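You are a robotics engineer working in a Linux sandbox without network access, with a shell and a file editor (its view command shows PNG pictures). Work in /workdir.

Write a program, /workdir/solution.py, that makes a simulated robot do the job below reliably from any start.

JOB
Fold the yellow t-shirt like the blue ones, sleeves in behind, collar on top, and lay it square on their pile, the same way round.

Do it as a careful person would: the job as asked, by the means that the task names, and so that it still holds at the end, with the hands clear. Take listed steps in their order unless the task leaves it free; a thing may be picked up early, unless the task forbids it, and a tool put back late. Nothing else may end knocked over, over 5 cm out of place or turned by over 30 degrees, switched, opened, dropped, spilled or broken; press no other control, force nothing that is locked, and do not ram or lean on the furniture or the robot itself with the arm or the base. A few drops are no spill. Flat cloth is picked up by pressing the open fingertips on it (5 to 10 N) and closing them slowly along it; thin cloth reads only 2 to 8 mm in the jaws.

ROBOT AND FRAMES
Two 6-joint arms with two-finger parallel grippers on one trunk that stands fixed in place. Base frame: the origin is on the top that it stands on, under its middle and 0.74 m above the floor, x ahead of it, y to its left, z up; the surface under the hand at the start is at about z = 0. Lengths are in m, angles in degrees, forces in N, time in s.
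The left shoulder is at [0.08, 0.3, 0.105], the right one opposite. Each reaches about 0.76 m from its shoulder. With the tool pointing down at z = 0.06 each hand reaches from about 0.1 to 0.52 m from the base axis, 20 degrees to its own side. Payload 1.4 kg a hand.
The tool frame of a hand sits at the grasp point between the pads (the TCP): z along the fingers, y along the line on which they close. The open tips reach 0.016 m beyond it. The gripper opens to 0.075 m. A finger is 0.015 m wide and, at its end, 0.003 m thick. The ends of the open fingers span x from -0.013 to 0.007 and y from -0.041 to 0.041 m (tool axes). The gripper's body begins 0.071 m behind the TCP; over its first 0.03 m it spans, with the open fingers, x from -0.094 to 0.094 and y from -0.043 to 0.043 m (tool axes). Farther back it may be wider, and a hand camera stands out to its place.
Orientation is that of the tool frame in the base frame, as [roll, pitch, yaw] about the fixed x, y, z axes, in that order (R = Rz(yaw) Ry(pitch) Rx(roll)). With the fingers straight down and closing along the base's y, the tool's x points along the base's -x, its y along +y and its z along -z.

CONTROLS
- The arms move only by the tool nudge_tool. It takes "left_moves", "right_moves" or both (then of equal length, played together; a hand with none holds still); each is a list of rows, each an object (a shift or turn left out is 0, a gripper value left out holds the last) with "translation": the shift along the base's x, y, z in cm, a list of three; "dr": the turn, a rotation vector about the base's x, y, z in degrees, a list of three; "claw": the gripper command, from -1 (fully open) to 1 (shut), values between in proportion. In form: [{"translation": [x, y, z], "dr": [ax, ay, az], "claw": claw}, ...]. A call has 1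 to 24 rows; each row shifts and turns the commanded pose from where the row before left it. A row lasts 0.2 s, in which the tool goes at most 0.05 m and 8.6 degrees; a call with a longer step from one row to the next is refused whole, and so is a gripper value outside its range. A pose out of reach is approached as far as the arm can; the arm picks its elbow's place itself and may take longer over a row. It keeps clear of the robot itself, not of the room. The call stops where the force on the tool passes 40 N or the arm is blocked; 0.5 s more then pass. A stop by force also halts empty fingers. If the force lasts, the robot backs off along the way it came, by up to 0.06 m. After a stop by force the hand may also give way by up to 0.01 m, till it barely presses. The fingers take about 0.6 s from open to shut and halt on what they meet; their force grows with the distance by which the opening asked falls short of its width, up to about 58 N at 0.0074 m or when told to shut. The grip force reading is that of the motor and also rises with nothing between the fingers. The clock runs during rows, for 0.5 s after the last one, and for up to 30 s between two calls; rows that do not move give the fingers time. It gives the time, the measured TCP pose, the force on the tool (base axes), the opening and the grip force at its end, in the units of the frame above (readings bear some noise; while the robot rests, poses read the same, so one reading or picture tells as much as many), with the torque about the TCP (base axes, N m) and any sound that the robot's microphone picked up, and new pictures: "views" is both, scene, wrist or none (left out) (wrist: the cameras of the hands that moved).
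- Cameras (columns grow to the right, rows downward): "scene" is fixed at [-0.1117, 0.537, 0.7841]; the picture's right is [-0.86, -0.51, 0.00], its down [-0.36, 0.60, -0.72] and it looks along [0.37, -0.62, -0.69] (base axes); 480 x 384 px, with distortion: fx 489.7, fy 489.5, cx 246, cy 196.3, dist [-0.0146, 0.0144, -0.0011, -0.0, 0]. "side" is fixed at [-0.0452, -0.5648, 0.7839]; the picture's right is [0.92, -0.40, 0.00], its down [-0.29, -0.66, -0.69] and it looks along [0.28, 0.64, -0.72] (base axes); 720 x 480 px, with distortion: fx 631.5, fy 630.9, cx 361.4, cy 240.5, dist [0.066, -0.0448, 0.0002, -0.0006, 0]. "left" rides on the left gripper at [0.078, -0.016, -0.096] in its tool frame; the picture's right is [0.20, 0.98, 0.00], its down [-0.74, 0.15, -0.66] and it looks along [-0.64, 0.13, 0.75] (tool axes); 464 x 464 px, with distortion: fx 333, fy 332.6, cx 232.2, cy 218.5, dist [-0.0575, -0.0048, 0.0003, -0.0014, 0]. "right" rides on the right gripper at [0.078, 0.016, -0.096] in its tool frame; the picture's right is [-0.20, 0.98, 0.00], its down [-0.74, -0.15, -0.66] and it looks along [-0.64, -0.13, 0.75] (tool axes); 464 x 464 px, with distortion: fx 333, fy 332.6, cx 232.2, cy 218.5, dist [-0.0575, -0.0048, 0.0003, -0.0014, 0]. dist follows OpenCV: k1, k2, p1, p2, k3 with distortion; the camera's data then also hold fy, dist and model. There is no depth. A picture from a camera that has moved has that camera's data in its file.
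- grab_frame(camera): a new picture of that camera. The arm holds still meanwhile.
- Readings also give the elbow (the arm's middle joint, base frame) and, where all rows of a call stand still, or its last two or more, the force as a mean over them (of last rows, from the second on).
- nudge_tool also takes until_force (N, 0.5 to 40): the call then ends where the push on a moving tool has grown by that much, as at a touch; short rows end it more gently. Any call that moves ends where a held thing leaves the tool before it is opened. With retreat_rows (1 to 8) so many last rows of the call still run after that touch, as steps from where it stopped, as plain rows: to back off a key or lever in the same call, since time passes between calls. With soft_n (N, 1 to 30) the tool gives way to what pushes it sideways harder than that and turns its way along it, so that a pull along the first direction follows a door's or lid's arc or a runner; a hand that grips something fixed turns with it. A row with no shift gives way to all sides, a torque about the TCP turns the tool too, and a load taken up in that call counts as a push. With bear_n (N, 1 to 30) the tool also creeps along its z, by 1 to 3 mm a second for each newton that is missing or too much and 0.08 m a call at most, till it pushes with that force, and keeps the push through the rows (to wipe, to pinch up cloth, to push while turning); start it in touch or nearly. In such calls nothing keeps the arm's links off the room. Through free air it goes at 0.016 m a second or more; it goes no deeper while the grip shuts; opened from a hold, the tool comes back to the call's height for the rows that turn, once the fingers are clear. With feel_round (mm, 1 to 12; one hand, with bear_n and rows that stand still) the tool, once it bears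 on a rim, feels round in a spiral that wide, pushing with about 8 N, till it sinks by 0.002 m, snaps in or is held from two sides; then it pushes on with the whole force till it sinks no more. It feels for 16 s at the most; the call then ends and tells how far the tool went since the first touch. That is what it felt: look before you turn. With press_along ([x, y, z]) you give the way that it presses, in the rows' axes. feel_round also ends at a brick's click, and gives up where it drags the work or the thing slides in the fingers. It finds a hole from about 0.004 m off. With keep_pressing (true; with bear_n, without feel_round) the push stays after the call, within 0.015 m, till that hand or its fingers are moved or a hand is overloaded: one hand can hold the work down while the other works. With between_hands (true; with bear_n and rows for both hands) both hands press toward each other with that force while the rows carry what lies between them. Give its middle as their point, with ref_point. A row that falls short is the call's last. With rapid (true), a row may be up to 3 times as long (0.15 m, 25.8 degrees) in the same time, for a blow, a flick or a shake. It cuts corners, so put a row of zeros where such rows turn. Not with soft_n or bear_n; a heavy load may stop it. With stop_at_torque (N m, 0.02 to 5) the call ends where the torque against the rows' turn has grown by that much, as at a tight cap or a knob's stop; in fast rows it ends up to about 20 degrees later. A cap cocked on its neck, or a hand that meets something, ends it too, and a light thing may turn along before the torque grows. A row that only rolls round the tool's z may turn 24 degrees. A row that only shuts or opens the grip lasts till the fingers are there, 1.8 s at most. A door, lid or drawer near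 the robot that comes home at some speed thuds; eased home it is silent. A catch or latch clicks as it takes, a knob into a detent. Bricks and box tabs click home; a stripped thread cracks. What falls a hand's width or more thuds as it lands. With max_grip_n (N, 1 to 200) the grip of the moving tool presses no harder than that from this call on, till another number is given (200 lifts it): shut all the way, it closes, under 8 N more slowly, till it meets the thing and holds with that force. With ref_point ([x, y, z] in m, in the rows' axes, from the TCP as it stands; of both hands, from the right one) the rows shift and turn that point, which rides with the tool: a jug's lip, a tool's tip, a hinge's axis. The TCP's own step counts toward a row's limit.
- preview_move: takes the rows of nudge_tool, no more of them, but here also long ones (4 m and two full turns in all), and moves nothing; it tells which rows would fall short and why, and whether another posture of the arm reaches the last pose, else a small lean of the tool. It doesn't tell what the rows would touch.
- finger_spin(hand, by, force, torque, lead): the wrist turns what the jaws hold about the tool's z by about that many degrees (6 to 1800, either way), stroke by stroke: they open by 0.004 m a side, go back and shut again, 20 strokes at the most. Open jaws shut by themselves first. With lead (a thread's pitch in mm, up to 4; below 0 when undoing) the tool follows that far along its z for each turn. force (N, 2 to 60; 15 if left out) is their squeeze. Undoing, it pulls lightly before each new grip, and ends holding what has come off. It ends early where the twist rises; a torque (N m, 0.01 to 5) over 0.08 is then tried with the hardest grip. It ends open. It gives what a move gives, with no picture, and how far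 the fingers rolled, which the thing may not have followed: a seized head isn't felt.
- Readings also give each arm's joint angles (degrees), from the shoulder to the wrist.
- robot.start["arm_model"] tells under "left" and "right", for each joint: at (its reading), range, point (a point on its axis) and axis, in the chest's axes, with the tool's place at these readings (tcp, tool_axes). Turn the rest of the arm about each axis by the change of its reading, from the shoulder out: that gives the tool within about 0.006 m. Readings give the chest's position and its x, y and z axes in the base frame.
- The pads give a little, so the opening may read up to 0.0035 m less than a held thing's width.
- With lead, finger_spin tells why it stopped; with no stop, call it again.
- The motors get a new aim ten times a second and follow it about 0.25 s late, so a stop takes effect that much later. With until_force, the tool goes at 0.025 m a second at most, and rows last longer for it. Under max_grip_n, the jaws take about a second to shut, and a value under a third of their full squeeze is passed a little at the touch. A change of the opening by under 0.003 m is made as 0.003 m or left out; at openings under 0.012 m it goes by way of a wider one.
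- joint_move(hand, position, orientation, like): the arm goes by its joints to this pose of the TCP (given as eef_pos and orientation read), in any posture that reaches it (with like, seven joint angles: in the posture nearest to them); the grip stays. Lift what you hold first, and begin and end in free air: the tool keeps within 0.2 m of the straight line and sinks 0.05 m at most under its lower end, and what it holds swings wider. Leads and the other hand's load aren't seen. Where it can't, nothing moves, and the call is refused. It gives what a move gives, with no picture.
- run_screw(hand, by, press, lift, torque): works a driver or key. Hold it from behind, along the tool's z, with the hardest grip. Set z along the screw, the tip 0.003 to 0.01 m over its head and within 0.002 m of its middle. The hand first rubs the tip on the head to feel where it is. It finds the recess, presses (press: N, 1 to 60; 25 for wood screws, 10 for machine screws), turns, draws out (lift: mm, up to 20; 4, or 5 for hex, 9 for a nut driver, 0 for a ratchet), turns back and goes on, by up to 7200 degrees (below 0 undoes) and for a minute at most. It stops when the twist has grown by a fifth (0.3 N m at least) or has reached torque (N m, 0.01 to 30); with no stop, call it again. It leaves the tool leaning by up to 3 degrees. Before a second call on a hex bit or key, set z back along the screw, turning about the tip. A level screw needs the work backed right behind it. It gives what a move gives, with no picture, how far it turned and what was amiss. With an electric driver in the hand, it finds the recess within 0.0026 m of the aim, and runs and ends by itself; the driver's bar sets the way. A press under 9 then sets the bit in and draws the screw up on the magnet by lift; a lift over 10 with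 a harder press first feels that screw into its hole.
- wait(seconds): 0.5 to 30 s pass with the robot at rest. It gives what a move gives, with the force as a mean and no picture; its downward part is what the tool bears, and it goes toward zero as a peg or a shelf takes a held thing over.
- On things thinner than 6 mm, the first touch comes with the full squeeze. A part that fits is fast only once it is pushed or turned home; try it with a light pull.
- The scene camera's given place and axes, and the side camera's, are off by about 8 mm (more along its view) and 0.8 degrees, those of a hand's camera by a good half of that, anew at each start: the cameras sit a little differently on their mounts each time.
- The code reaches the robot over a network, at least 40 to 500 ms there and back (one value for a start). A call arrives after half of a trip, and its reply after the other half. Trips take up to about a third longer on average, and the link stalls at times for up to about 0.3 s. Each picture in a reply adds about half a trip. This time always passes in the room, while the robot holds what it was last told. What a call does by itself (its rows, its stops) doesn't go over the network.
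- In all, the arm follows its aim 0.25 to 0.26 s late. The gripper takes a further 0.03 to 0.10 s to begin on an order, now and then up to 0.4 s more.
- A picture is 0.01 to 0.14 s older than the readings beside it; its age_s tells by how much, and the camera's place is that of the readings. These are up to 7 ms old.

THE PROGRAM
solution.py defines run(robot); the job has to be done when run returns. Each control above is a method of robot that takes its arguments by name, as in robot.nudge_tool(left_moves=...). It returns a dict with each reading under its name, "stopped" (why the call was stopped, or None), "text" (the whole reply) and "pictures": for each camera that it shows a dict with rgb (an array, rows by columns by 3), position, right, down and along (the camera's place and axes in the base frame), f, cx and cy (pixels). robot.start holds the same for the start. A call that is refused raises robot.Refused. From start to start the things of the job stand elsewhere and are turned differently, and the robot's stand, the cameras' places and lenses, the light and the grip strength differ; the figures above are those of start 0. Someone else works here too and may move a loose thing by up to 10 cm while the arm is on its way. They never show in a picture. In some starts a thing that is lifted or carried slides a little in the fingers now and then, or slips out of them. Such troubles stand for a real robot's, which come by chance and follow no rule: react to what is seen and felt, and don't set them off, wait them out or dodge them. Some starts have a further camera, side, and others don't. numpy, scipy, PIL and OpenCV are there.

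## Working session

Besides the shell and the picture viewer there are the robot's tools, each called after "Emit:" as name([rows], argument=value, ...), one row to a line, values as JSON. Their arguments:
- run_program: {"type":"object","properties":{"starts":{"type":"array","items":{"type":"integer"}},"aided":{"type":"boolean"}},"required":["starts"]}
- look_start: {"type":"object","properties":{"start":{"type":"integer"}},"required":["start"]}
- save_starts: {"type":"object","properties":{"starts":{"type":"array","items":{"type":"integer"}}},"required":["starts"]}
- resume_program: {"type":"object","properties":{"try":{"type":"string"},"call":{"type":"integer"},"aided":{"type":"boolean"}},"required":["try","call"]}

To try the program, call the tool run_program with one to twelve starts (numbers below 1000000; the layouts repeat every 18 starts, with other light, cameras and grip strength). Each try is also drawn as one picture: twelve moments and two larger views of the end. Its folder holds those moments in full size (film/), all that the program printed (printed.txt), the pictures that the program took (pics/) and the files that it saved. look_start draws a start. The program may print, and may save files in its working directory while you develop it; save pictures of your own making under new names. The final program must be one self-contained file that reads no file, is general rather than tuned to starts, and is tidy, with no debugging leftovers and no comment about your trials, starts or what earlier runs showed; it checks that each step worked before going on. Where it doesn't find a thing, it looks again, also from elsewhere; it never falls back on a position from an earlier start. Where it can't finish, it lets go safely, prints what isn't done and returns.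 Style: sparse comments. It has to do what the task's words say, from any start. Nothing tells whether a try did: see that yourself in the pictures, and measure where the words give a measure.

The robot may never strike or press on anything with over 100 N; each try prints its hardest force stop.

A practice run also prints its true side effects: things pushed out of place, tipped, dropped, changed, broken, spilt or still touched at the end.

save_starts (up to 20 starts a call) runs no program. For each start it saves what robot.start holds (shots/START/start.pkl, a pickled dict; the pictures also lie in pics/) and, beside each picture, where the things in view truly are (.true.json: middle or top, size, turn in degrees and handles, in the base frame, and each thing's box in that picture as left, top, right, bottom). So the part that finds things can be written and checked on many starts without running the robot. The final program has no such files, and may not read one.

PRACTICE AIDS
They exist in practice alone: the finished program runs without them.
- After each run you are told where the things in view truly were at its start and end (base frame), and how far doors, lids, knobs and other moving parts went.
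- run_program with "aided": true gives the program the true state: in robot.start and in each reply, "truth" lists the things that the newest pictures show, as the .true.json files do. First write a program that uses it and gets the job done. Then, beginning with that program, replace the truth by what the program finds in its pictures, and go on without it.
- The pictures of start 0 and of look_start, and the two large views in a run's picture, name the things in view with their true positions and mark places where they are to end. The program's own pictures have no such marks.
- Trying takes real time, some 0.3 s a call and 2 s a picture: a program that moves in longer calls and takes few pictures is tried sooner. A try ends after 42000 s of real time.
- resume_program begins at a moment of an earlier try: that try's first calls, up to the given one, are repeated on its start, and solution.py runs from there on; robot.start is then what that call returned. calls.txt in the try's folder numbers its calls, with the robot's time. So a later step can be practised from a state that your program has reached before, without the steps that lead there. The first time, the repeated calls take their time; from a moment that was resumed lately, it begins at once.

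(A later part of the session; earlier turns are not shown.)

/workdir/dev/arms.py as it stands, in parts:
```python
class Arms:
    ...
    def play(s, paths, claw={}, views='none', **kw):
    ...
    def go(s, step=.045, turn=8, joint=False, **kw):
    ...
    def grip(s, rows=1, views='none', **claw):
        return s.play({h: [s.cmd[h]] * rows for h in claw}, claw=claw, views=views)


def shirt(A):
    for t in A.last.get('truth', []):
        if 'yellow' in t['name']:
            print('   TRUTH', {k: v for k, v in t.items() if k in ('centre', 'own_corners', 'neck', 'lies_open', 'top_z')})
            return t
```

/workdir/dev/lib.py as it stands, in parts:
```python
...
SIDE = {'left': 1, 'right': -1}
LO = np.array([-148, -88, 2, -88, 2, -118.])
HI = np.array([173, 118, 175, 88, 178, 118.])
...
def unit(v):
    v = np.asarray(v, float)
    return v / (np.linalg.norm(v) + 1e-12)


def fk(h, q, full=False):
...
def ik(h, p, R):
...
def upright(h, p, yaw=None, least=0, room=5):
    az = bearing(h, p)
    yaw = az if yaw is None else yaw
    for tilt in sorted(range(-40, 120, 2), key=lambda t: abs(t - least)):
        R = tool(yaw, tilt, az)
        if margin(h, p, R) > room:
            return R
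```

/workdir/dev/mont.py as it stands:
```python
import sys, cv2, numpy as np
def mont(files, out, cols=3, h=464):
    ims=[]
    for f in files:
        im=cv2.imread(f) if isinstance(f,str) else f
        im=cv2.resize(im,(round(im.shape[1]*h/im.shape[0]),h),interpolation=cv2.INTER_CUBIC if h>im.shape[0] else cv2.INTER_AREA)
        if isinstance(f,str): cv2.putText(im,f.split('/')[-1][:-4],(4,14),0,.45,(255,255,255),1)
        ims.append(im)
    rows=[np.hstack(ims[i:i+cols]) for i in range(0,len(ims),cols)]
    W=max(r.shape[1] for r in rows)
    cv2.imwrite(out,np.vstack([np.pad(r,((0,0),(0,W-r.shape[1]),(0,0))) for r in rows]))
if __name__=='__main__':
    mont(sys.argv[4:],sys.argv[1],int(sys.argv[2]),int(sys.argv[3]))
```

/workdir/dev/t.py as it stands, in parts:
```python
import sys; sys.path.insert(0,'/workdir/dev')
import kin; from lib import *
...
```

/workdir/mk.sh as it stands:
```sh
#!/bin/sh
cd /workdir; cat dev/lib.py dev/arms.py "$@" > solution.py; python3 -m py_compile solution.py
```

View /workdir/v/a.png

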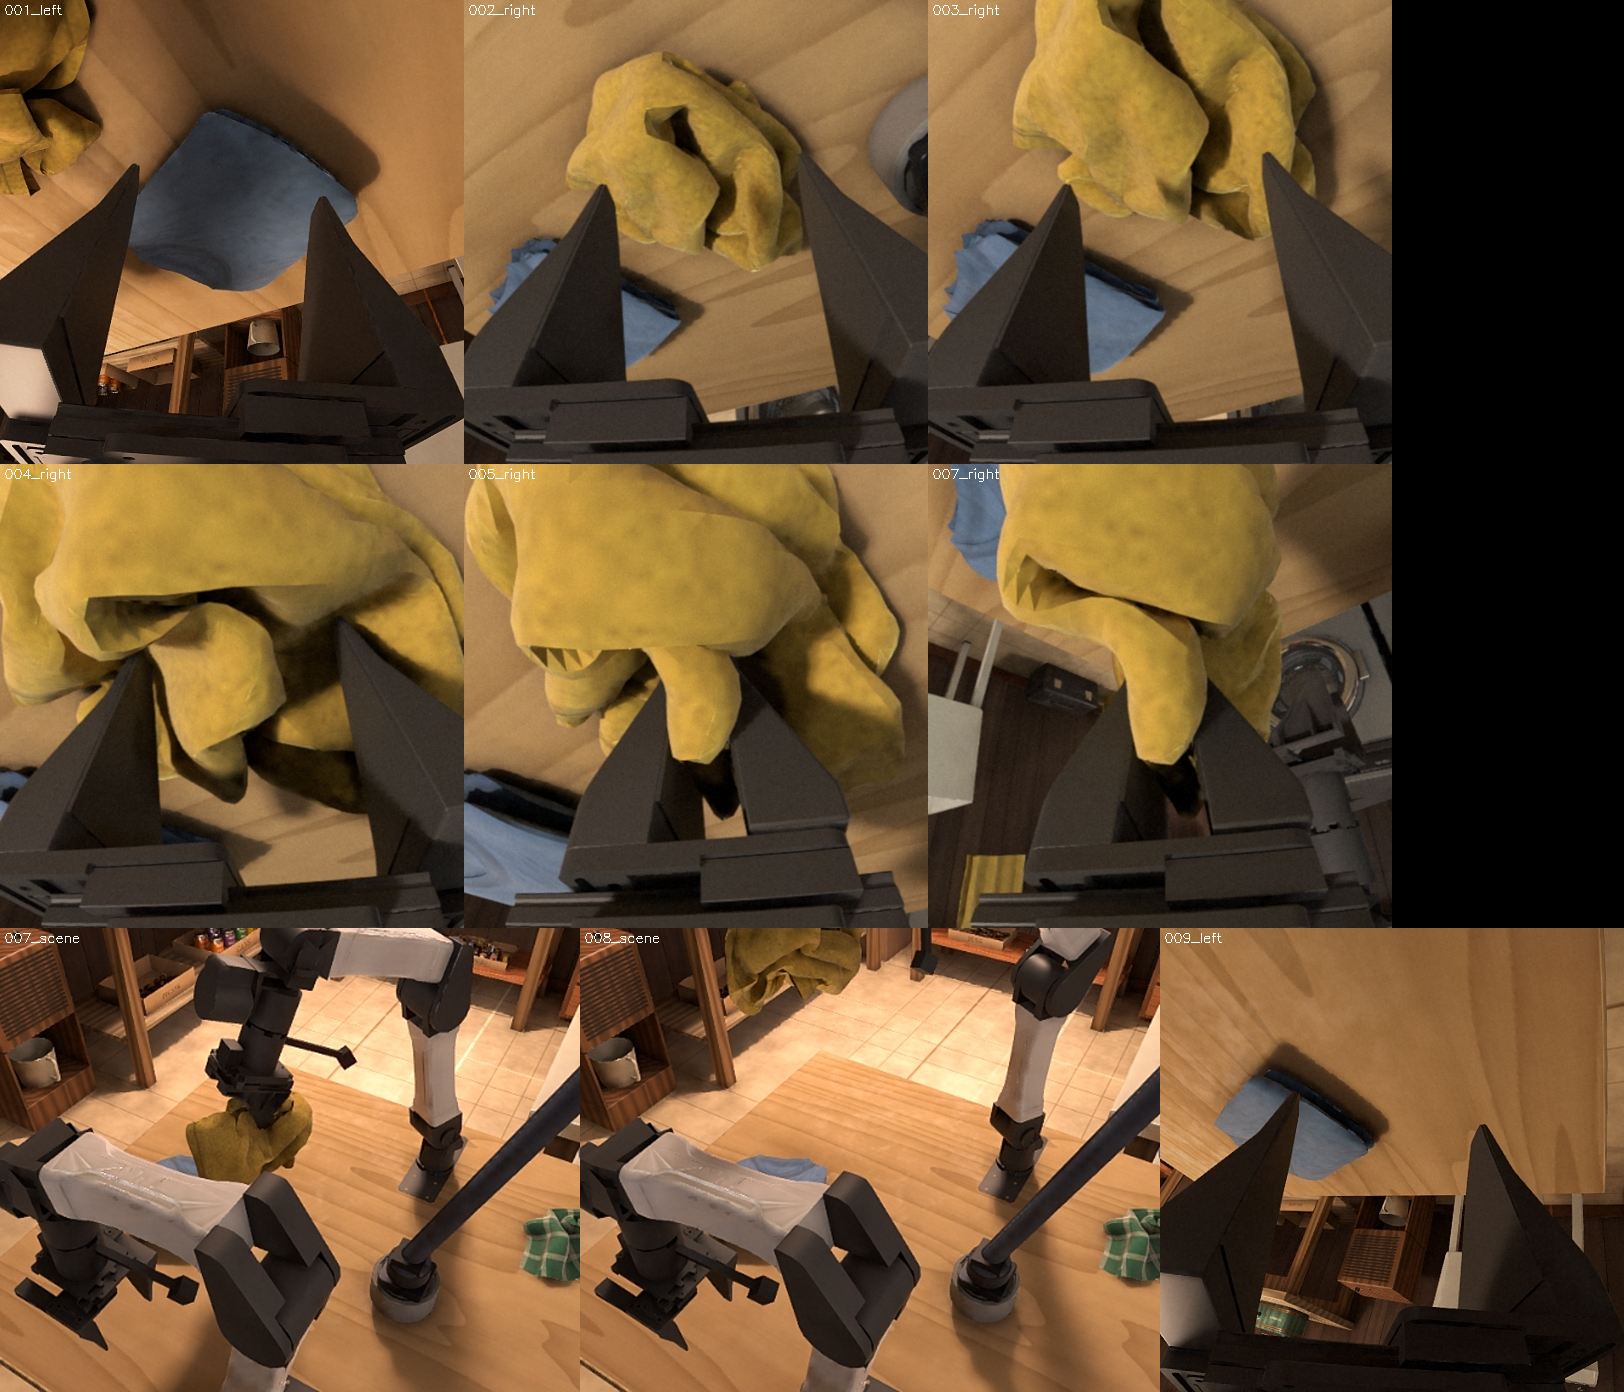

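View /workdir/runs/003_start0/film.png

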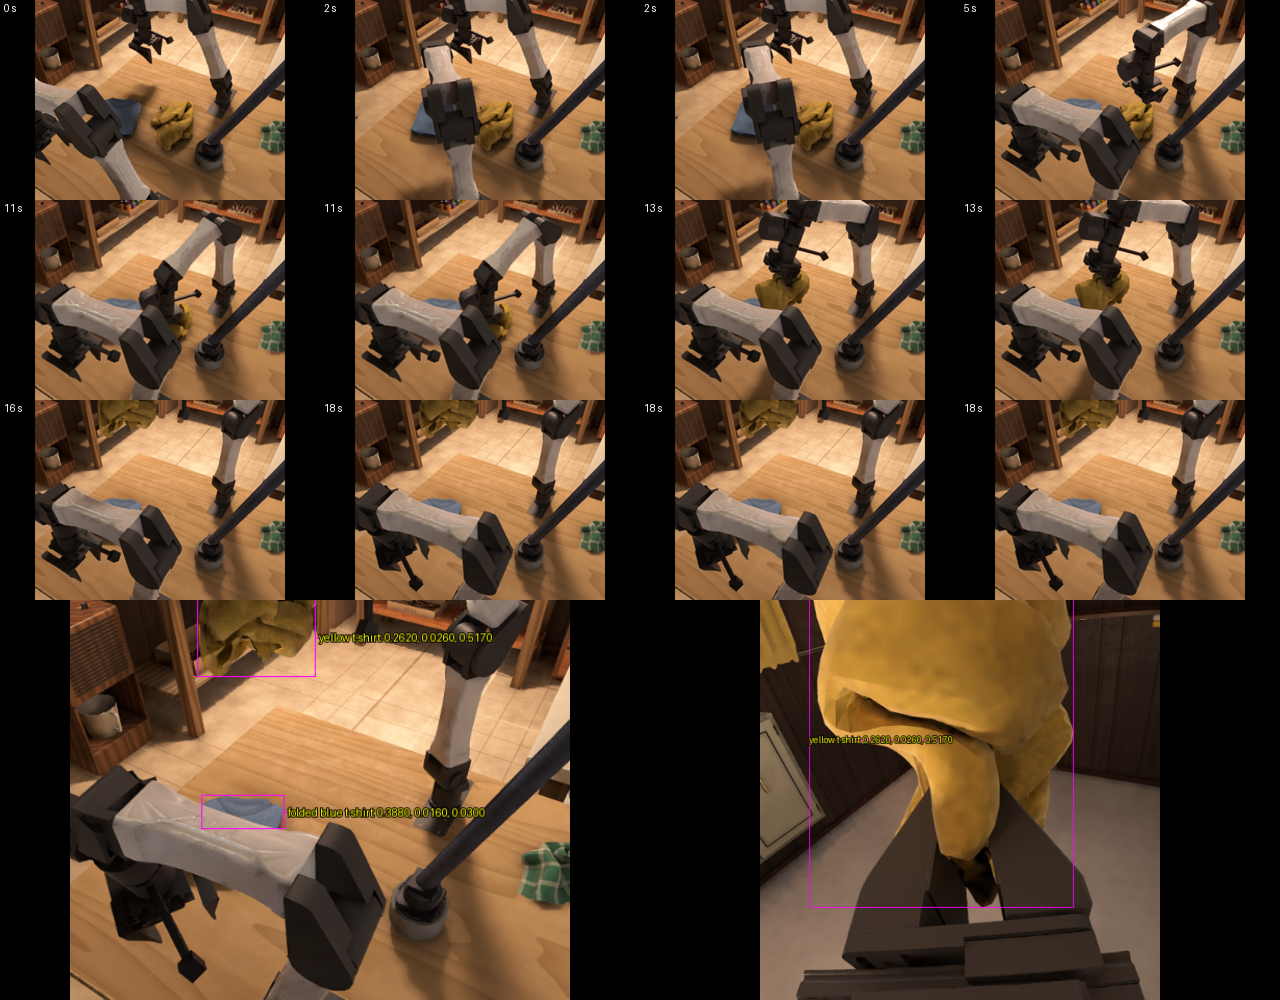

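```bash
cd /workdir; cat >> dev/lib.py <<'EOF'


def cam_axes(c):
    return np.array([c['right'], c['down'], c['along']], float)


def project(c, P):
    X = (np.asarray(P, float) - np.asarray(c['position'])) @ cam_axes(c).T
    z = np.maximum(X[..., 2], 1e-4)
    x, y = X[..., 0] / z, X[..., 1] / z
    k1, k2, p1, p2, k3 = c.get('dist', np.zeros(5))
    r2 = np.minimum(x * x + y * y, 2.)
    g = 1 + r2 * (k1 + r2 * (k2 + r2 * k3))
    u = x * g + 2 * p1 * x * y + p2 * (r2 + 2 * x * x)
    v = y * g + p1 * (r2 + 2 * y * y) + 2 * p2 * x * y
    return np.stack([c['f'] * u + c['cx'], c.get('fy', c['f']) * v + c['cy']], -1)
EOF
python3 - <<'EOF'
import sys,json; sys.path.insert(0,'/workdir/dev')
from lib import *; from mont import mont
ims=[]
for i,cam in ((9,'side'),(17,'side'),(11,'side'),(2,'side'),(16,'side'),(12,'side'),(10,'side'),(0,'side')):
    s=pickle.load(open(f'shots/{i}/start.pkl','rb')); c=s['pictures'][cam]
    t=[t for t in json.load(open(f'shots/{i}/pics/000_{cam}.true.json'))['things'] if 'yellow' in t['name']][0]
    u=project(c,t['centre']); k=4.5
    M=np.array([[k,0,225-k*u[0]*1],[0,k,225-k*u[1]]]); k=3; M=np.array([[k,0,225-k*u[0]],[0,k,225-k*u[1]]])
    im=cv2.warpAffine(c['rgb'][...,::-1].copy(),M,(450,450),flags=cv2.INTER_CUBIC)
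    im=np.clip(im*(200/np.percentile(im,98)),0,255).astype(np.uint8)
    for n,p in zip('HhSsN',t['own_corners']+[t['neck']]):
        v=M@np.r_[project(c,p),1]; cv2.circle(im,tuple(v.astype(int)),2,(255,0,0),-1); cv2.putText(im,n,tuple(v.astype(int)+3),0,.5,(255,0,0),1)
    ims.append(im)
for i,cam in ((16,'side'),(14,'side'),(13,'side'),(12,'scene')):
    s=pickle.load(open(f'shots/{i}/start.pkl','rb')); c=s['pictures'][cam]
    t=[t for t in json.load(open(f'shots/{i}/pics/000_{cam}.true.json'))['things'] if 'blue' in t['name']][0]
    u=project(c,t['centre']); k=3; M=np.array([[k,0,225-k*u[0]],[0,k,225-k*u[1]]])
    im=cv2.warpAffine(c['rgb'][...,::-1].copy(),M,(450,450),flags=cv2.INTER_CUBIC)
    a=np.radians(t['yaw']); v=M@np.r_[project(c,np.array(t['centre'])+.1*np.array([np.cos(a),np.sin(a),0])),1]
    cv2.line(im,(225,225),tuple(v.astype(int)),(0,0,255),1)
    ims.append(im)
mont(ims,'v/a.png',4,450)
EOF
```

```text
(no output)
```

View /workdir/v/a.png

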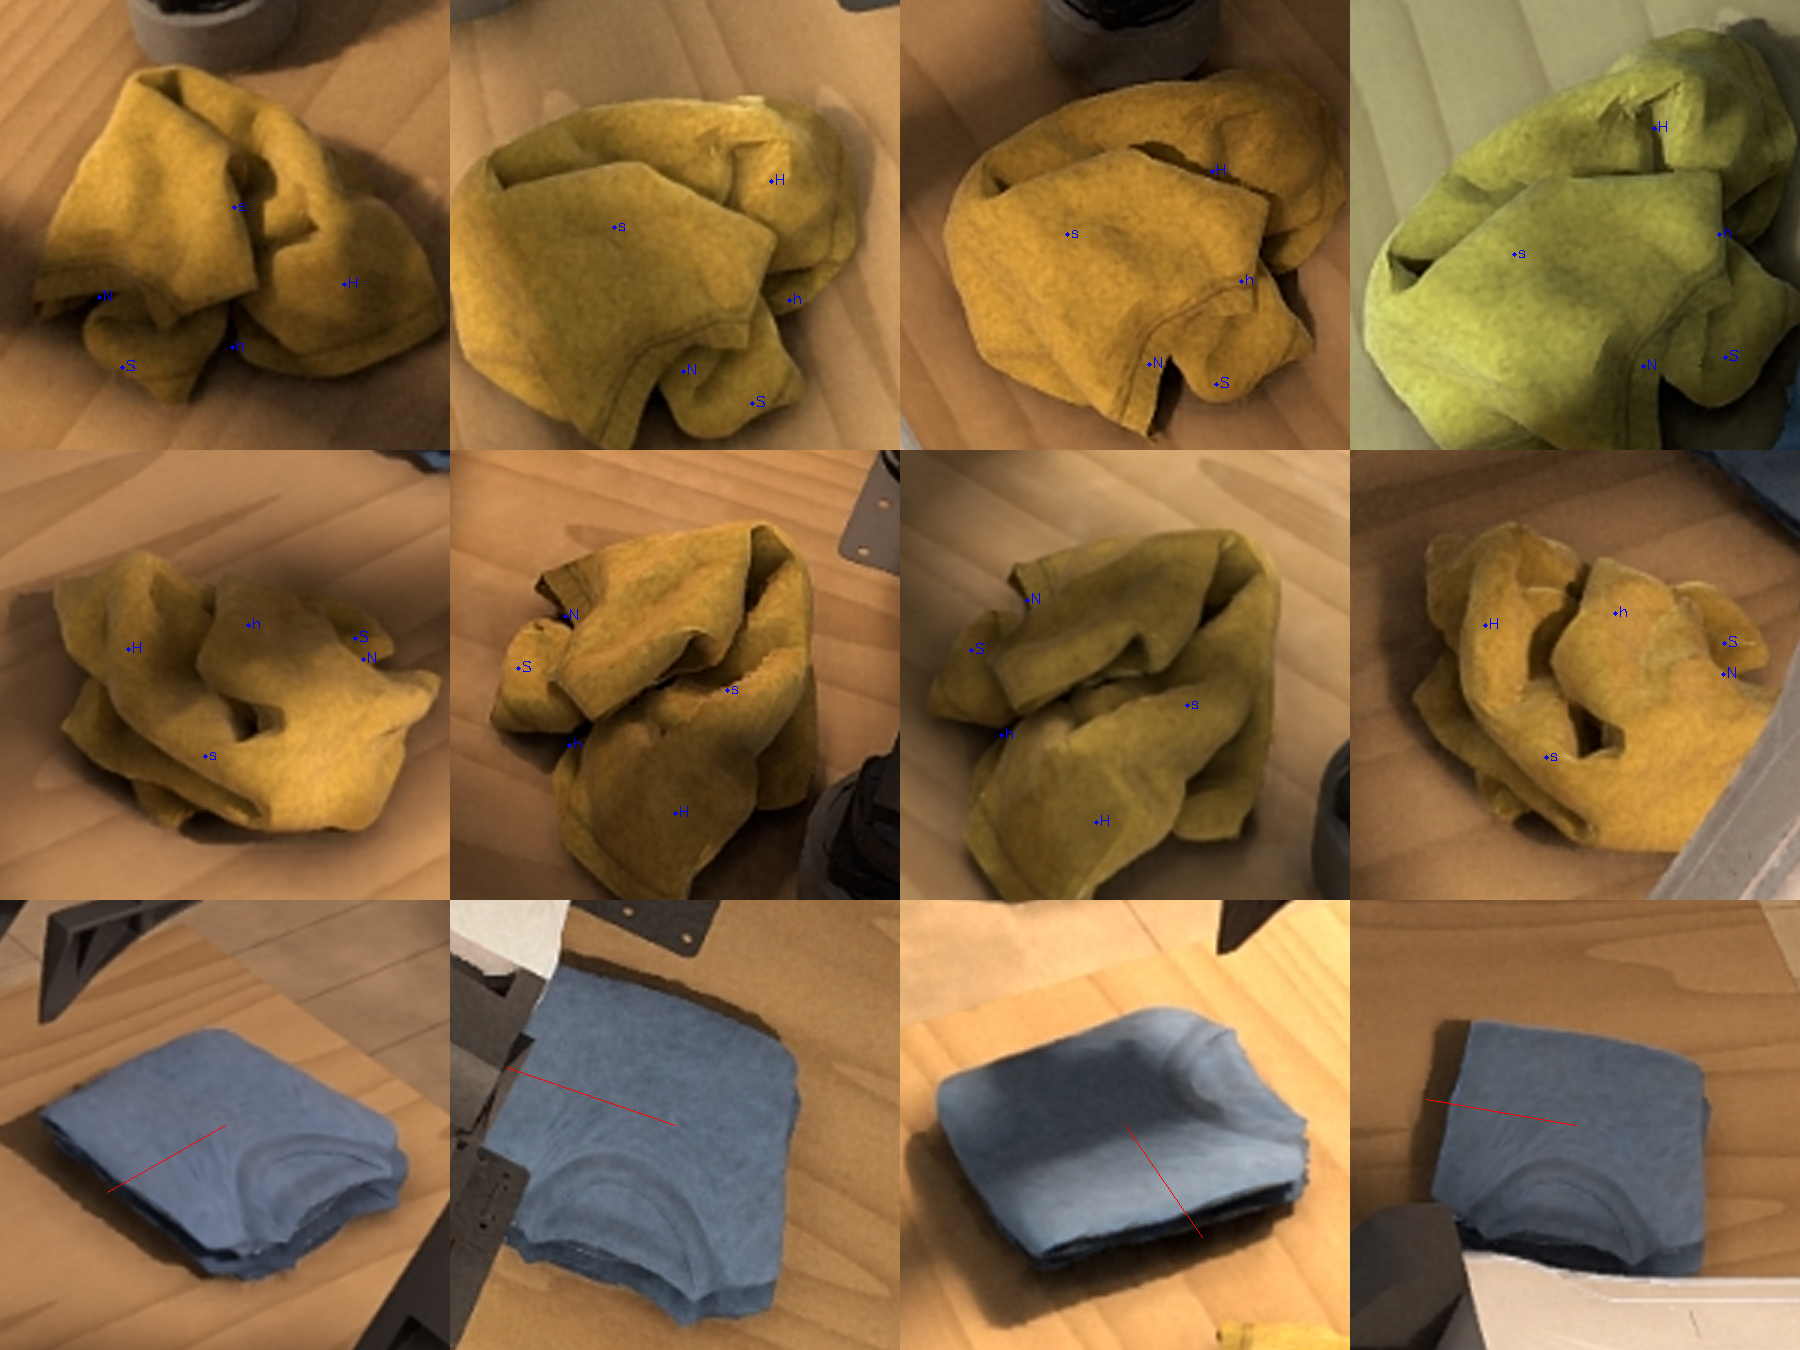

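```bash
cd /workdir; cat >> dev/lib.py <<'EOF'


def hand_camera(h, p, R):
    s = SIDE[h]
    ax = np.array([[.2 * s, .98, 0], [-.74, .15 * s, -.66], [-.64, .13 * s, .75]]) @ R.T
    return dict(position=p + R @ [.078, -.016 * s, -.096], right=ax[0], down=ax[1], along=ax[2], f=333, cx=232, cy=218)


def view_pose(h, eye, target, pixel=(232, 130), q0=None):
    from scipy.optimize import least_squares
    want = unit([(pixel[0] - 232) / 333, (pixel[1] - 218) / 333, 1])

    def res(q):
        c = hand_camera(h, *fk(h, q))
        return np.r_[(c['position'] - eye) * 3, cam_axes(c) @ unit(target - c['position']) - want, 1e-4 * (q - [30, 10, 90, 40, 90, 0])]
    lo = LO + 6
    lo[2] = 35
    best = min((least_squares(res, [40, 0, 80, 50, b, c], bounds=(lo, HI - 6)) for b in (50, 130) for c in (-80, 0, 80)), key=lambda r: r.cost)
    return fk(h, best.x)
EOF
cat > dev/e2.py <<'EOF'


def run(robot):
    t00 = time.time()
    start = int(os.getcwd().split('start')[-1])
    A = Arms(robot)
    T = {t['name']: t for t in robot.start['truth']}
    y = np.array(T['yellow t-shirt']['centre']); n = np.array(T['yellow t-shirt']['neck']) - y
    a = np.arctan2(n[1], n[0]); H = Rot.from_euler('z', a).as_matrix()
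    g, yaw = {0: ([.075, -.045, .012], 0), 3: ([.03, 0, .06], 90), 8: ([.085, .045, .008], 0), 16: ([-.04, .11, .008], 90)}[start]
    g = H @ g + [y[0], y[1], 0]; yaw += np.degrees(a)
    U = lambda h, p, **k: (np.array(p), upright(h, np.array(p), **k))
    A.go(left=view_pose('left', np.array([.3, .42, .35]), np.array([.25, 0, .33])), right=U('right', [g[0], g[1], .12], yaw=yaw), joint=True, views='wrist', claw={'right': -.3})
    A.go(right=U('right', g, yaw=yaw), step=.03, views='wrist')
    A.grip(right=1)
    A.go(right=U('right', [.25, 0, .5]), joint=True, views='both'); shirt(A)
    robot.grab_frame(camera='left'); robot.grab_frame(camera='side')
    p, R = A.cmd['right']
    A.play({'right': [(p + [0, 0, dz], R) for dz in (-.1, -.1, 0, 0, -.1, -.1, 0, 0)]}, rapid=True, views='both'); shirt(A)
    robot.grab_frame(camera='left'); robot.grab_frame(camera='side')
    print('real', time.time() - t00, time.ctime(t00))
EOF
./mk.sh dev/e2.py; python3 - <<'EOF'
import sys; sys.path.insert(0,'/workdir/dev')
from lib import *
p,R=view_pose('left', np.array([.3, .42, .35]), np.array([.25, 0, .33])); print(p,ik('left',p,R), hand_camera('left',p,R))
EOF
```

```text
[0.25763165 0.20589424 0.36057667] [ -10.31550294  -35.34770624   94.6843529    82.           27.85279784
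 -112.        ] {'position': array([0.26192221, 0.33013766, 0.3505187 ]), 'right': array([0.67204965, 0.03604538, 0.73989864]), 'down': array([-0.74143162,  0.10567357,  0.66694246]), 'along': array([-0.05268842, -0.98851419,  0.09520306]), 'f': 333, 'cx': 232, 'cy': 218}
```

```bash
cd /workdir; python3 - <<'EOF'
import sys; sys.path.insert(0,'/workdir/dev')
from lib import *
np.set_printoptions(precision=3,suppress=True)
for eye in ([.45,.45,.35],[.55,.4,.35],[.3,.5,.3],[.6,.3,.3],[.1,.45,.4]):
    p,R=view_pose('left', np.array(eye), np.array([.25, 0, .33]),(232,170)); c=hand_camera('left',p,R); print(eye,p,ik('left',p,R), c['position'],project(c,[[.25,0,.5],[.25,0,.3],[.25,0,.1]]).ravel())
EOF
sed -i "s/np.array(\[.3, .42, .35\]), np.array(\[.25, 0, .33\]))/np.array([.45, .45, .35]), np.array([.25, 0, .33]), (232, 170))/" dev/e2.py; ./mk.sh dev/e2.py
```

```text
[0.45, 0.45, 0.35] [0.387 0.263 0.344] [ -22.469  -27.513  128.386   -0.65     8.    -112.   ] [0.407 0.386 0.346] [365.723 287.439 200.798 284.886  39.556 282.39 ]
[0.55, 0.4, 0.35] [0.454 0.239 0.344] [ -14.656   -9.793  116.334   -6.041    8.    -112.   ] [0.49  0.358 0.347] [361.862 312.318 199.804 308.997  40.902 305.742]
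[0.3, 0.5, 0.3] [0.304 0.279 0.312] [ -35.64   -52.632  139.04    22.188    8.    -112.   ] [0.296 0.404 0.305] [363.133 287.487 201.306 267.245  30.025 245.821]
[0.6, 0.3, 0.3] [0.469 0.172 0.312] [  -4.438   -1.759  112.297   -2.505    8.    -112.   ] [0.526 0.283 0.306] [368.49  327.249 197.596 308.247  17.192 288.188]
[0.1, 0.45, 0.4] [0.125 0.329 0.384] [-133.257  -12.933  101.159  169.324   81.666   83.853] [0.1  0.45 0.4 ] [354.226 191.087 211.474 166.482  82.54  144.259]
```

Emit:
run_program(starts=[0,3,8,16], aided=true)

```text
start 0: the program ran to its end; ended at 18 s after 10 calls; force stops 0; side effects: attic tee is still touched; picture: runs/004_start0/film.png
truly, at the start (base frame, m): yellow t-shirt middle [0.173, -0.074, 0.028], its own corners (two of the hem, then the upper outer ends) [[0.151, -0.011, 0.002], [0.215, -0.03, 0.002], [0.258, -0.069, 0.001], [0.149, -0.095, 0.001]], the middle of its top edge [0.242, -0.097, 0.02], 23% lying open; folded blue t-shirt middle [0.388, 0.016, 0.03], turned -156.0 degrees; folded blue t-shirt middle [0.398, 0.014, 0.01], turned -159.0 degrees
truly, at the end (base frame, m): yellow t-shirt middle [0.248, -0.007, 0.312], its own corners (two of the hem, then the upper outer ends) [[0.256, -0.032, 0.146], [0.212, -0.056, 0.123], [0.264, 0.04, 0.256], [0.301, 0.012, 0.321]], the middle of its top edge [0.26, 0.03, 0.472], 11% lying open; folded blue t-shirt middle [0.388, 0.016, 0.03], turned -156.0 degrees; folded blue t-shirt middle [0.398, 0.014, 0.01], turned -159.0 degrees
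11s t=5.7 l [0.412 0.272 0.325] err [ 2. -1. -2.] [-1.  1.  0.] F [3.4, 2.7, 2.1] op 0.075 0.0
11s t=5.7 r [ 0.244 -0.146  0.122] err [ 0. -0. -1.] [0. 1. 0.] F [5.0, 1.0, 1.0] op 0.049 0.1
5s t=6.8 l [0.387 0.263 0.344] err [ 2.  1. -1.] [0. 0. 0.] F [2.9, 0.0, 0.8] op 0.075 0.0
5s t=6.8 r [ 0.23 -0.14  0.12] err [ 1. -1. -0.] [0. 1. 0.] F [2.2, 1.5, 1.3] op 0.049 0.0
13s t=8.5 r [ 0.23  -0.14   0.012] err [1. 1. 8.] [1. 0. 0.] F [1.1, -1.4, 9.9] op 0.0488 0.1
29s t=10.1 r [ 0.23  -0.14   0.012] err [2. 6. 8.] [ 2. -0.  0.] F [0.9, 0.4, 5.5] op 0.0028 57.2
51s t=13.7 r [ 0.25 -0.    0.5 ] err [ 4.  2. -8.] [-1.  1. -1.] F [0.4, -1.4, -3.8] op 0.0026 56.9
   TRUTH {'centre': [0.249, -0.001, 0.304], 'top_z': 0.496, 'own_corners': [[0.249, -0.024, 0.137], [0.199, -0.041, 0.117], [0.271, 0.048, 0.247], [0.308, 0.022, 0.311]], 'lies_open': 0.12, 'neck': [0.266, 0.036, 0.463]}
35s t=17.5 r [ 0.25 -0.    0.5 ] err [-2. -4.  1.] [ 1.  0. -1.] F [-0.1, -0.4, -1.9] op 0.0026 57.5
   TRUTH {'centre': [0.249, -0.008, 0.312], 'top_z': 0.505, 'own_corners': [[0.258, -0.03, 0.146], [0.215, -0.054, 0.123], [0.263, 0.03, 0.255], [0.297, 0.008, 0.32]], 'lies_open': 0.11, 'neck': [0.26, 0.03, 0.472]}
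real 159.865558385849 Tue Dec 29 01:48:13 2026

start 3: the program ran to its end; ended at 19 s after 10 calls; force stops 0; side effects: attic tee is still touched; picture: runs/004_start3/film.png
truly, at the start (base frame, m): yellow t-shirt middle [0.187, -0.018, 0.028], its own corners (two of the hem, then the upper outer ends) [[0.179, 0.048, 0.002], [0.237, 0.015, 0.002], [0.27, -0.032, 0.001], [0.158, -0.033, 0.001]], the middle of its top edge [0.249, -0.056, 0.02], 23% lying open; folded blue t-shirt middle [0.472, -0.034, 0.01], turned 125.0 degrees; folded blue t-shirt middle [0.473, -0.028, 0.03], turned 128.0 degrees
truly, at the end (base frame, m): yellow t-shirt middle [0.239, 0.034, 0.37], its own corners (two of the hem, then the upper outer ends) [[0.236, 0.036, 0.161], [0.235, 0.088, 0.27], [0.256, 0.092, 0.456], [0.279, 0.042, 0.254]], the middle of its top edge [0.277, 0.054, 0.486], 10% lying open; folded blue t-shirt middle [0.473, -0.028, 0.03], turned 128.0 degrees
11s t=5.8 l [0.412 0.272 0.326] err [ 2.  1. -0.] [-0.  1.  0.] F [2.3, 0.6, 2.7] op 0.0749 0.0
11s t=5.8 r [ 0.235 -0.045  0.121] err [-1. -1. -2.] [-1.  1.  0.] F [2.9, 3.2, 1.8] op 0.049 0.1
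5s t=6.9 l [0.387 0.263 0.344] err [ 2. -0. -0.] [-0.  1.  0.] F [2.3, -0.6, -0.2] op 0.0749 0.1
5s t=6.9 r [ 0.213 -0.034  0.12 ] err [ 0. -1. -3.] [-1.  1.  0.] F [2.2, 6.0, 2.4] op 0.049 0.0
12s t=8.5 r [ 0.213 -0.034  0.06 ] err [1. 2. 6.] [ 1. -0.  0.] F [-0.4, 0.7, 1.8] op 0.049 0.0
40s t=10.9 r [ 0.213 -0.034  0.06 ] err [-0.  0.  3.] [0. 0. 0.] F [-0.5, -0.1, 1.5] op 0.0045 52.9
52s t=14.2 r [ 0.25 -0.    0.5 ] err [-1.  4. -2.] [-0.  1.  0.] F [2.6, 0.7, 4.7] op 0.0045 53.8
   TRUTH {'centre': [0.236, 0.035, 0.369], 'top_z': 0.562, 'own_corners': [[0.238, 0.017, 0.161], [0.237, 0.089, 0.27], [0.249, 0.097, 0.455], [0.255, 0.047, 0.252]], 'lies_open': 0.09, 'neck': [0.271, 0.057, 0.48]}
43s t=18.3 r [ 0.25 -0.    0.5 ] err [2. 1. 0.] [-0.  1. -0.] F [-1.3, -1.1, -4.7] op 0.0045 53.1
   TRUTH {'centre': [0.239, 0.034, 0.371], 'top_z': 0.564, 'own_corners': [[0.234, 0.03, 0.161], [0.235, 0.086, 0.27], [0.256, 0.092, 0.456], [0.276, 0.044, 0.254]], 'lies_open': 0.1, 'neck': [0.278, 0.054, 0.485]}
real 186.11025142669678 Tue Dec 29 01:48:18 2026

start 8: the program ran to its end; ended at 17 s after 10 calls; force stops 0; side effects: attic tee is still touched; picture: runs/004_start8/film.png
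truly, at the start (base frame, m): yellow t-shirt middle [0.214, -0.042, 0.028], its own corners (two of the hem, then the upper outer ends) [[0.181, 0.017, 0.002], [0.247, 0.008, 0.002], [0.296, -0.023, 0.001], [0.193, -0.066, 0.001]], the middle of its top edge [0.285, -0.054, 0.02], 23% lying open; folded blue t-shirt middle [0.494, 0.023, 0.03], turned 162.0 degrees; folded blue t-shirt middle [0.496, 0.019, 0.01], turned 159.0 degrees
truly, at the end (base frame, m): yellow t-shirt middle [0.246, 0.004, 0.245], its own corners (two of the hem, then the upper outer ends) [[0.21, -0.015, 0.047], [0.212, 0.087, 0.198], [0.248, 0.012, 0.479], [0.242, 0.022, 0.073]], the middle of its top edge [0.295, 0.034, 0.279], 12% lying open; folded blue t-shirt middle [0.494, 0.023, 0.03], turned 162.0 degrees; folded blue t-shirt middle [0.496, 0.019, 0.01], turned 159.0 degrees
10s t=5.6 l [0.412 0.272 0.325] err [ 1.  1. -1.] [-0.  1.  0.] F [2.3, 0.7, 0.8] op 0.0749 0.0
10s t=5.6 r [ 0.32  -0.031  0.12 ] err [-0. -1.  4.] [ 1. -0.  0.] F [2.4, 0.8, 0.2] op 0.049 0.1
5s t=6.7 l [0.387 0.263 0.344] err [ 2.  1. -0.] [-0.  1.  0.] F [1.4, 0.5, 1.7] op 0.0749 0.1
5s t=6.7 r [ 0.305 -0.012  0.12 ] err [-2. -1.  3.] [ 0.  0. -0.] F [-3.4, -4.8, -2.7] op 0.049 0.0
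11s t=8.3 r [ 0.305 -0.012  0.008] err [ 1.  2. 11.] [ 1. -0. -0.] F [0.6, 1.3, 6.1] op 0.049 0.4
24s t=9.8 r [ 0.305 -0.012  0.008] err [-0.  2. 11.] [ 1.  0. -0.] F [-0.4, -1.4, 3.7] op 0.0021 59.8
46s t=13.2 r [ 0.25 -0.    0.5 ] err [ 2.  2. -5.] [-1.  1. -0.] F [2.4, 1.5, 5.8] op 0.0018 60.2
   TRUTH {'centre': [0.238, 0.001, 0.245], 'top_z': 0.489, 'own_corners': [[0.183, -0.039, 0.056], [0.182, 0.072, 0.197], [0.251, 0.015, 0.478], [0.237, 0.015, 0.07]], 'lies_open': 0.16, 'neck': [0.277, 0.054, 0.277]}
33s t=16.8 r [ 0.25 -0.    0.5 ] err [-1. -1. -5.] [ 0.  0. -0.] F [-1.3, -1.6, -4.1] op 0.0021 59.9
   TRUTH {'centre': [0.247, 0.004, 0.245], 'top_z': 0.49, 'own_corners': [[0.207, -0.013, 0.047], [0.215, 0.084, 0.196], [0.248, 0.012, 0.479], [0.245, 0.02, 0.073]], 'lies_open': 0.13, 'neck': [0.295, 0.032, 0.279]}
real 141.78340411186218 Tue Dec 29 01:48:16 2026

start 16: the program ran to its end; ended at 21 s after 10 calls; force stops 0; side effects: attic tee is still touched; picture: runs/004_start16/film.png
truly, at the start (base frame, m): yellow t-shirt middle [0.208, 0.01, 0.028], its own corners (two of the hem, then the upper outer ends) [[0.187, 0.074, 0.002], [0.25, 0.053, 0.002], [0.293, 0.014, 0.001], [0.183, -0.01, 0.001]], the middle of its top edge [0.277, -0.014, 0.02], 23% lying open; folded blue t-shirt middle [0.482, 0.182, 0.03], turned -172.0 degrees; folded blue t-shirt middle [0.491, 0.177, 0.01], turned -175.0 degrees
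truly, at the end (base frame, m): yellow t-shirt middle [0.233, -0.002, 0.265], its own corners (two of the hem, then the upper outer ends) [[0.296, -0.005, 0.345], [0.294, -0.002, 0.425], [0.296, 0.006, 0.157], [0.187, 0.05, 0.113]], the middle of its top edge [0.274, -0.036, 0.125], 13% lying open; folded blue t-shirt middle [0.482, 0.182, 0.03], turned -172.0 degrees; folded blue t-shirt middle [0.491, 0.177, 0.01], turned -175.0 degrees
11s t=5.6 l [0.412 0.272 0.326] err [ 3.  0. -0.] [-0.  1.  0.] F [2.1, 1.5, 2.0] op 0.075 0.0
11s t=5.6 r [0.243 0.104 0.12 ] err [ 0. -3.  2.] [ 0.  0. -0.] F [-1.1, -3.5, -1.4] op 0.0491 0.1
5s t=6.6 l [0.387 0.263 0.344] err [ 1. -1. -0.] [-0.  1.  0.] F [1.3, 3.3, 2.1] op 0.075 0.1
5s t=6.6 r [0.206 0.127 0.12 ] err [-0. -1.  1.] [ 0.  0. -0.] F [-3.2, -10.3, -4.4] op 0.0491 0.1
11s t=8.2 r [0.206 0.127 0.008] err [-0.  1. 15.] [ 1. -0. -0.] F [-0.5, -2.3, 3.7] op 0.0491 0.0
61s t=13.9 r [0.206 0.127 0.008] err [ 5. -1. 15.] [ 1. -1. -0.] F [-0.9, -2.8, 3.5] op 0.0031 13.0
35s t=17.2 r [ 0.25 -0.    0.5 ] err [-2.  1. -6.] [-1.  1.  1.] F [-1.7, -2.2, -8.1] op 0.0031 12.5
   TRUTH {'centre': [0.228, -0.014, 0.264], 'top_z': 0.491, 'own_corners': [[0.293, -0.004, 0.342], [0.297, 0.003, 0.423], [0.286, -0.025, 0.154], [0.163, 0.02, 0.112]], 'lies_open': 0.14, 'neck': [0.259, -0.049, 0.123]}
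30s t=20.6 r [ 0.25 -0.    0.5 ] err [-7. -6. -4.] [0. 0. 0.] F [-0.9, -1.4, -4.1] op 0.0031 12.4
   TRUTH {'centre': [0.232, -0.001, 0.265], 'top_z': 0.494, 'own_corners': [[0.292, -0.006, 0.344], [0.293, -0.002, 0.424], [0.293, 0.014, 0.157], [0.185, 0.052, 0.114]], 'lies_open': 0.13, 'neck': [0.271, -0.039, 0.124]}
real 165.8045244216919 Tue Dec 29 01:48:16 2026
```

```bash
cd /workdir; ls runs
```

```text
002_start0
003_start0
004_start0
004_start16
004_start3
004_start8
```

```bash
cd /workdir
ls runs/004_start0/pics | grep png | tr '\n' ' '; F=""; for s in 0 3 8 16; do d=runs/004_start$s/pics; F="$F $(ls $d/*_right.png | sed -n 2p) $(ls $d/*_left.png | tail -1) $(ls $d/*_side.png | tail -1)"; done; python3 dev/mont.py v/a.png 3 400 $F
```

```text
000_left.png 000_right.png 000_scene.png 000_side.png 003_left.png 003_right.png 004_right.png 006_right.png 006_scene.png 007_left.png 008_side.png 009_right.png 009_scene.png 010_left.png 011_side.png 
```

View /workdir/v/a.png

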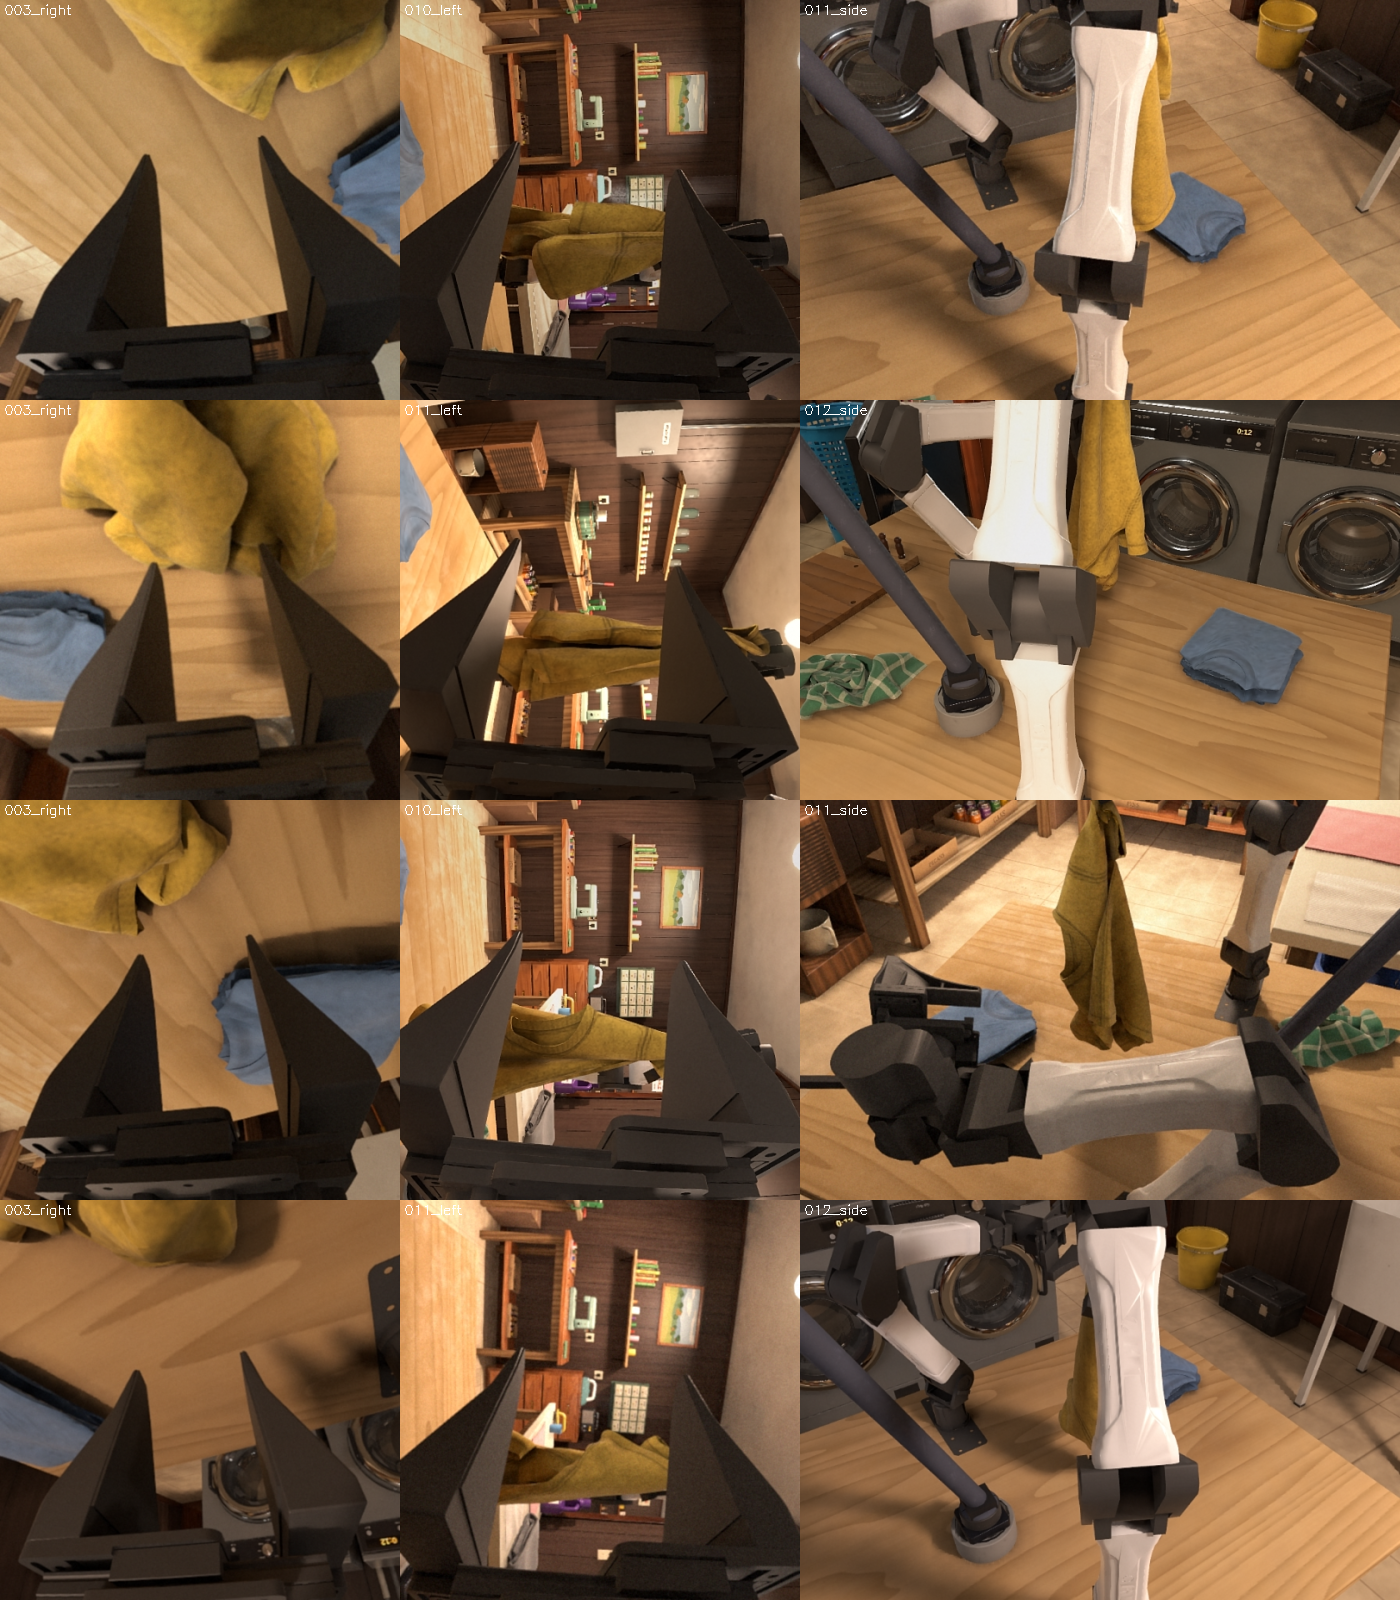

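```bash
cd /workdir; cat >> dev/lib.py <<'EOF'


def topview(c, x0=-.3, x1=.8, y0=-.6, y1=.6, res=.002, z=0.):
    X, Y = np.meshgrid(np.arange(x1, x0, -res), np.arange(y1, y0, -res), indexing='ij')
    uv = project(c, np.stack([X, Y, np.full_like(X, z)], -1)).astype(np.float32)
    return cv2.remap(np.ascontiguousarray(c['rgb']), uv[..., 0], uv[..., 1], cv2.INTER_LINEAR)
EOF
python3 - <<'EOF'
import sys,json; sys.path.insert(0,'/workdir/dev')
from lib import *; from mont import mont
ims=[]; res=.004
for i in range(18):
    s=pickle.load(open(f'shots/{i}/start.pkl','rb'))
    vs=[topview(s['pictures'][c],res=res) for c in('scene','side')]
    sc=[cv2.GaussianBlur(((v[...,0].astype(float)-v[...,2])/(v.sum(-1)+20)),(0,0),2)+.01*(v.sum(-1)>0)*1 for v in vs]
    im=np.where((sc[0]>sc[1])[...,None],vs[0],vs[1])[...,::-1].copy()
    px=lambda p:(int((.6-p[1])/res),int((.8-p[0])/res))
    for c in ('scene','side'):
      for t in json.load(open(f'shots/{i}/pics/000_{c}.true.json'))['things']:
        if 'blue' in t['name'] and t['centre'][2]>.02:
            R=Rot.from_euler('z',t['yaw'],degrees=True).as_matrix()[:2,:2]
            P=np.array([[-.09,-.1],[.09,-.1],[.09,.1],[.03,.1],[0,.05],[-.03,.1],[-.09,.1]])@R.T+t['centre'][:2]
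            cv2.polylines(im,[np.array([px(p) for p in P])],True,(255,100,0),2)
    for y in(-.3,.3): cv2.circle(im,px([.06,y]),int(.6/res),(0,255,0),1)
    cv2.circle(im,px([0,0]),int(.05/res),(0,0,255),1)
    cv2.putText(im,str(i),(4,16),0,.6,(255,255,255),2)
    ims.append(im)
mont(ims,'v/a.png',6,ims[0].shape[0])
EOF
```

```text
(no output)
```

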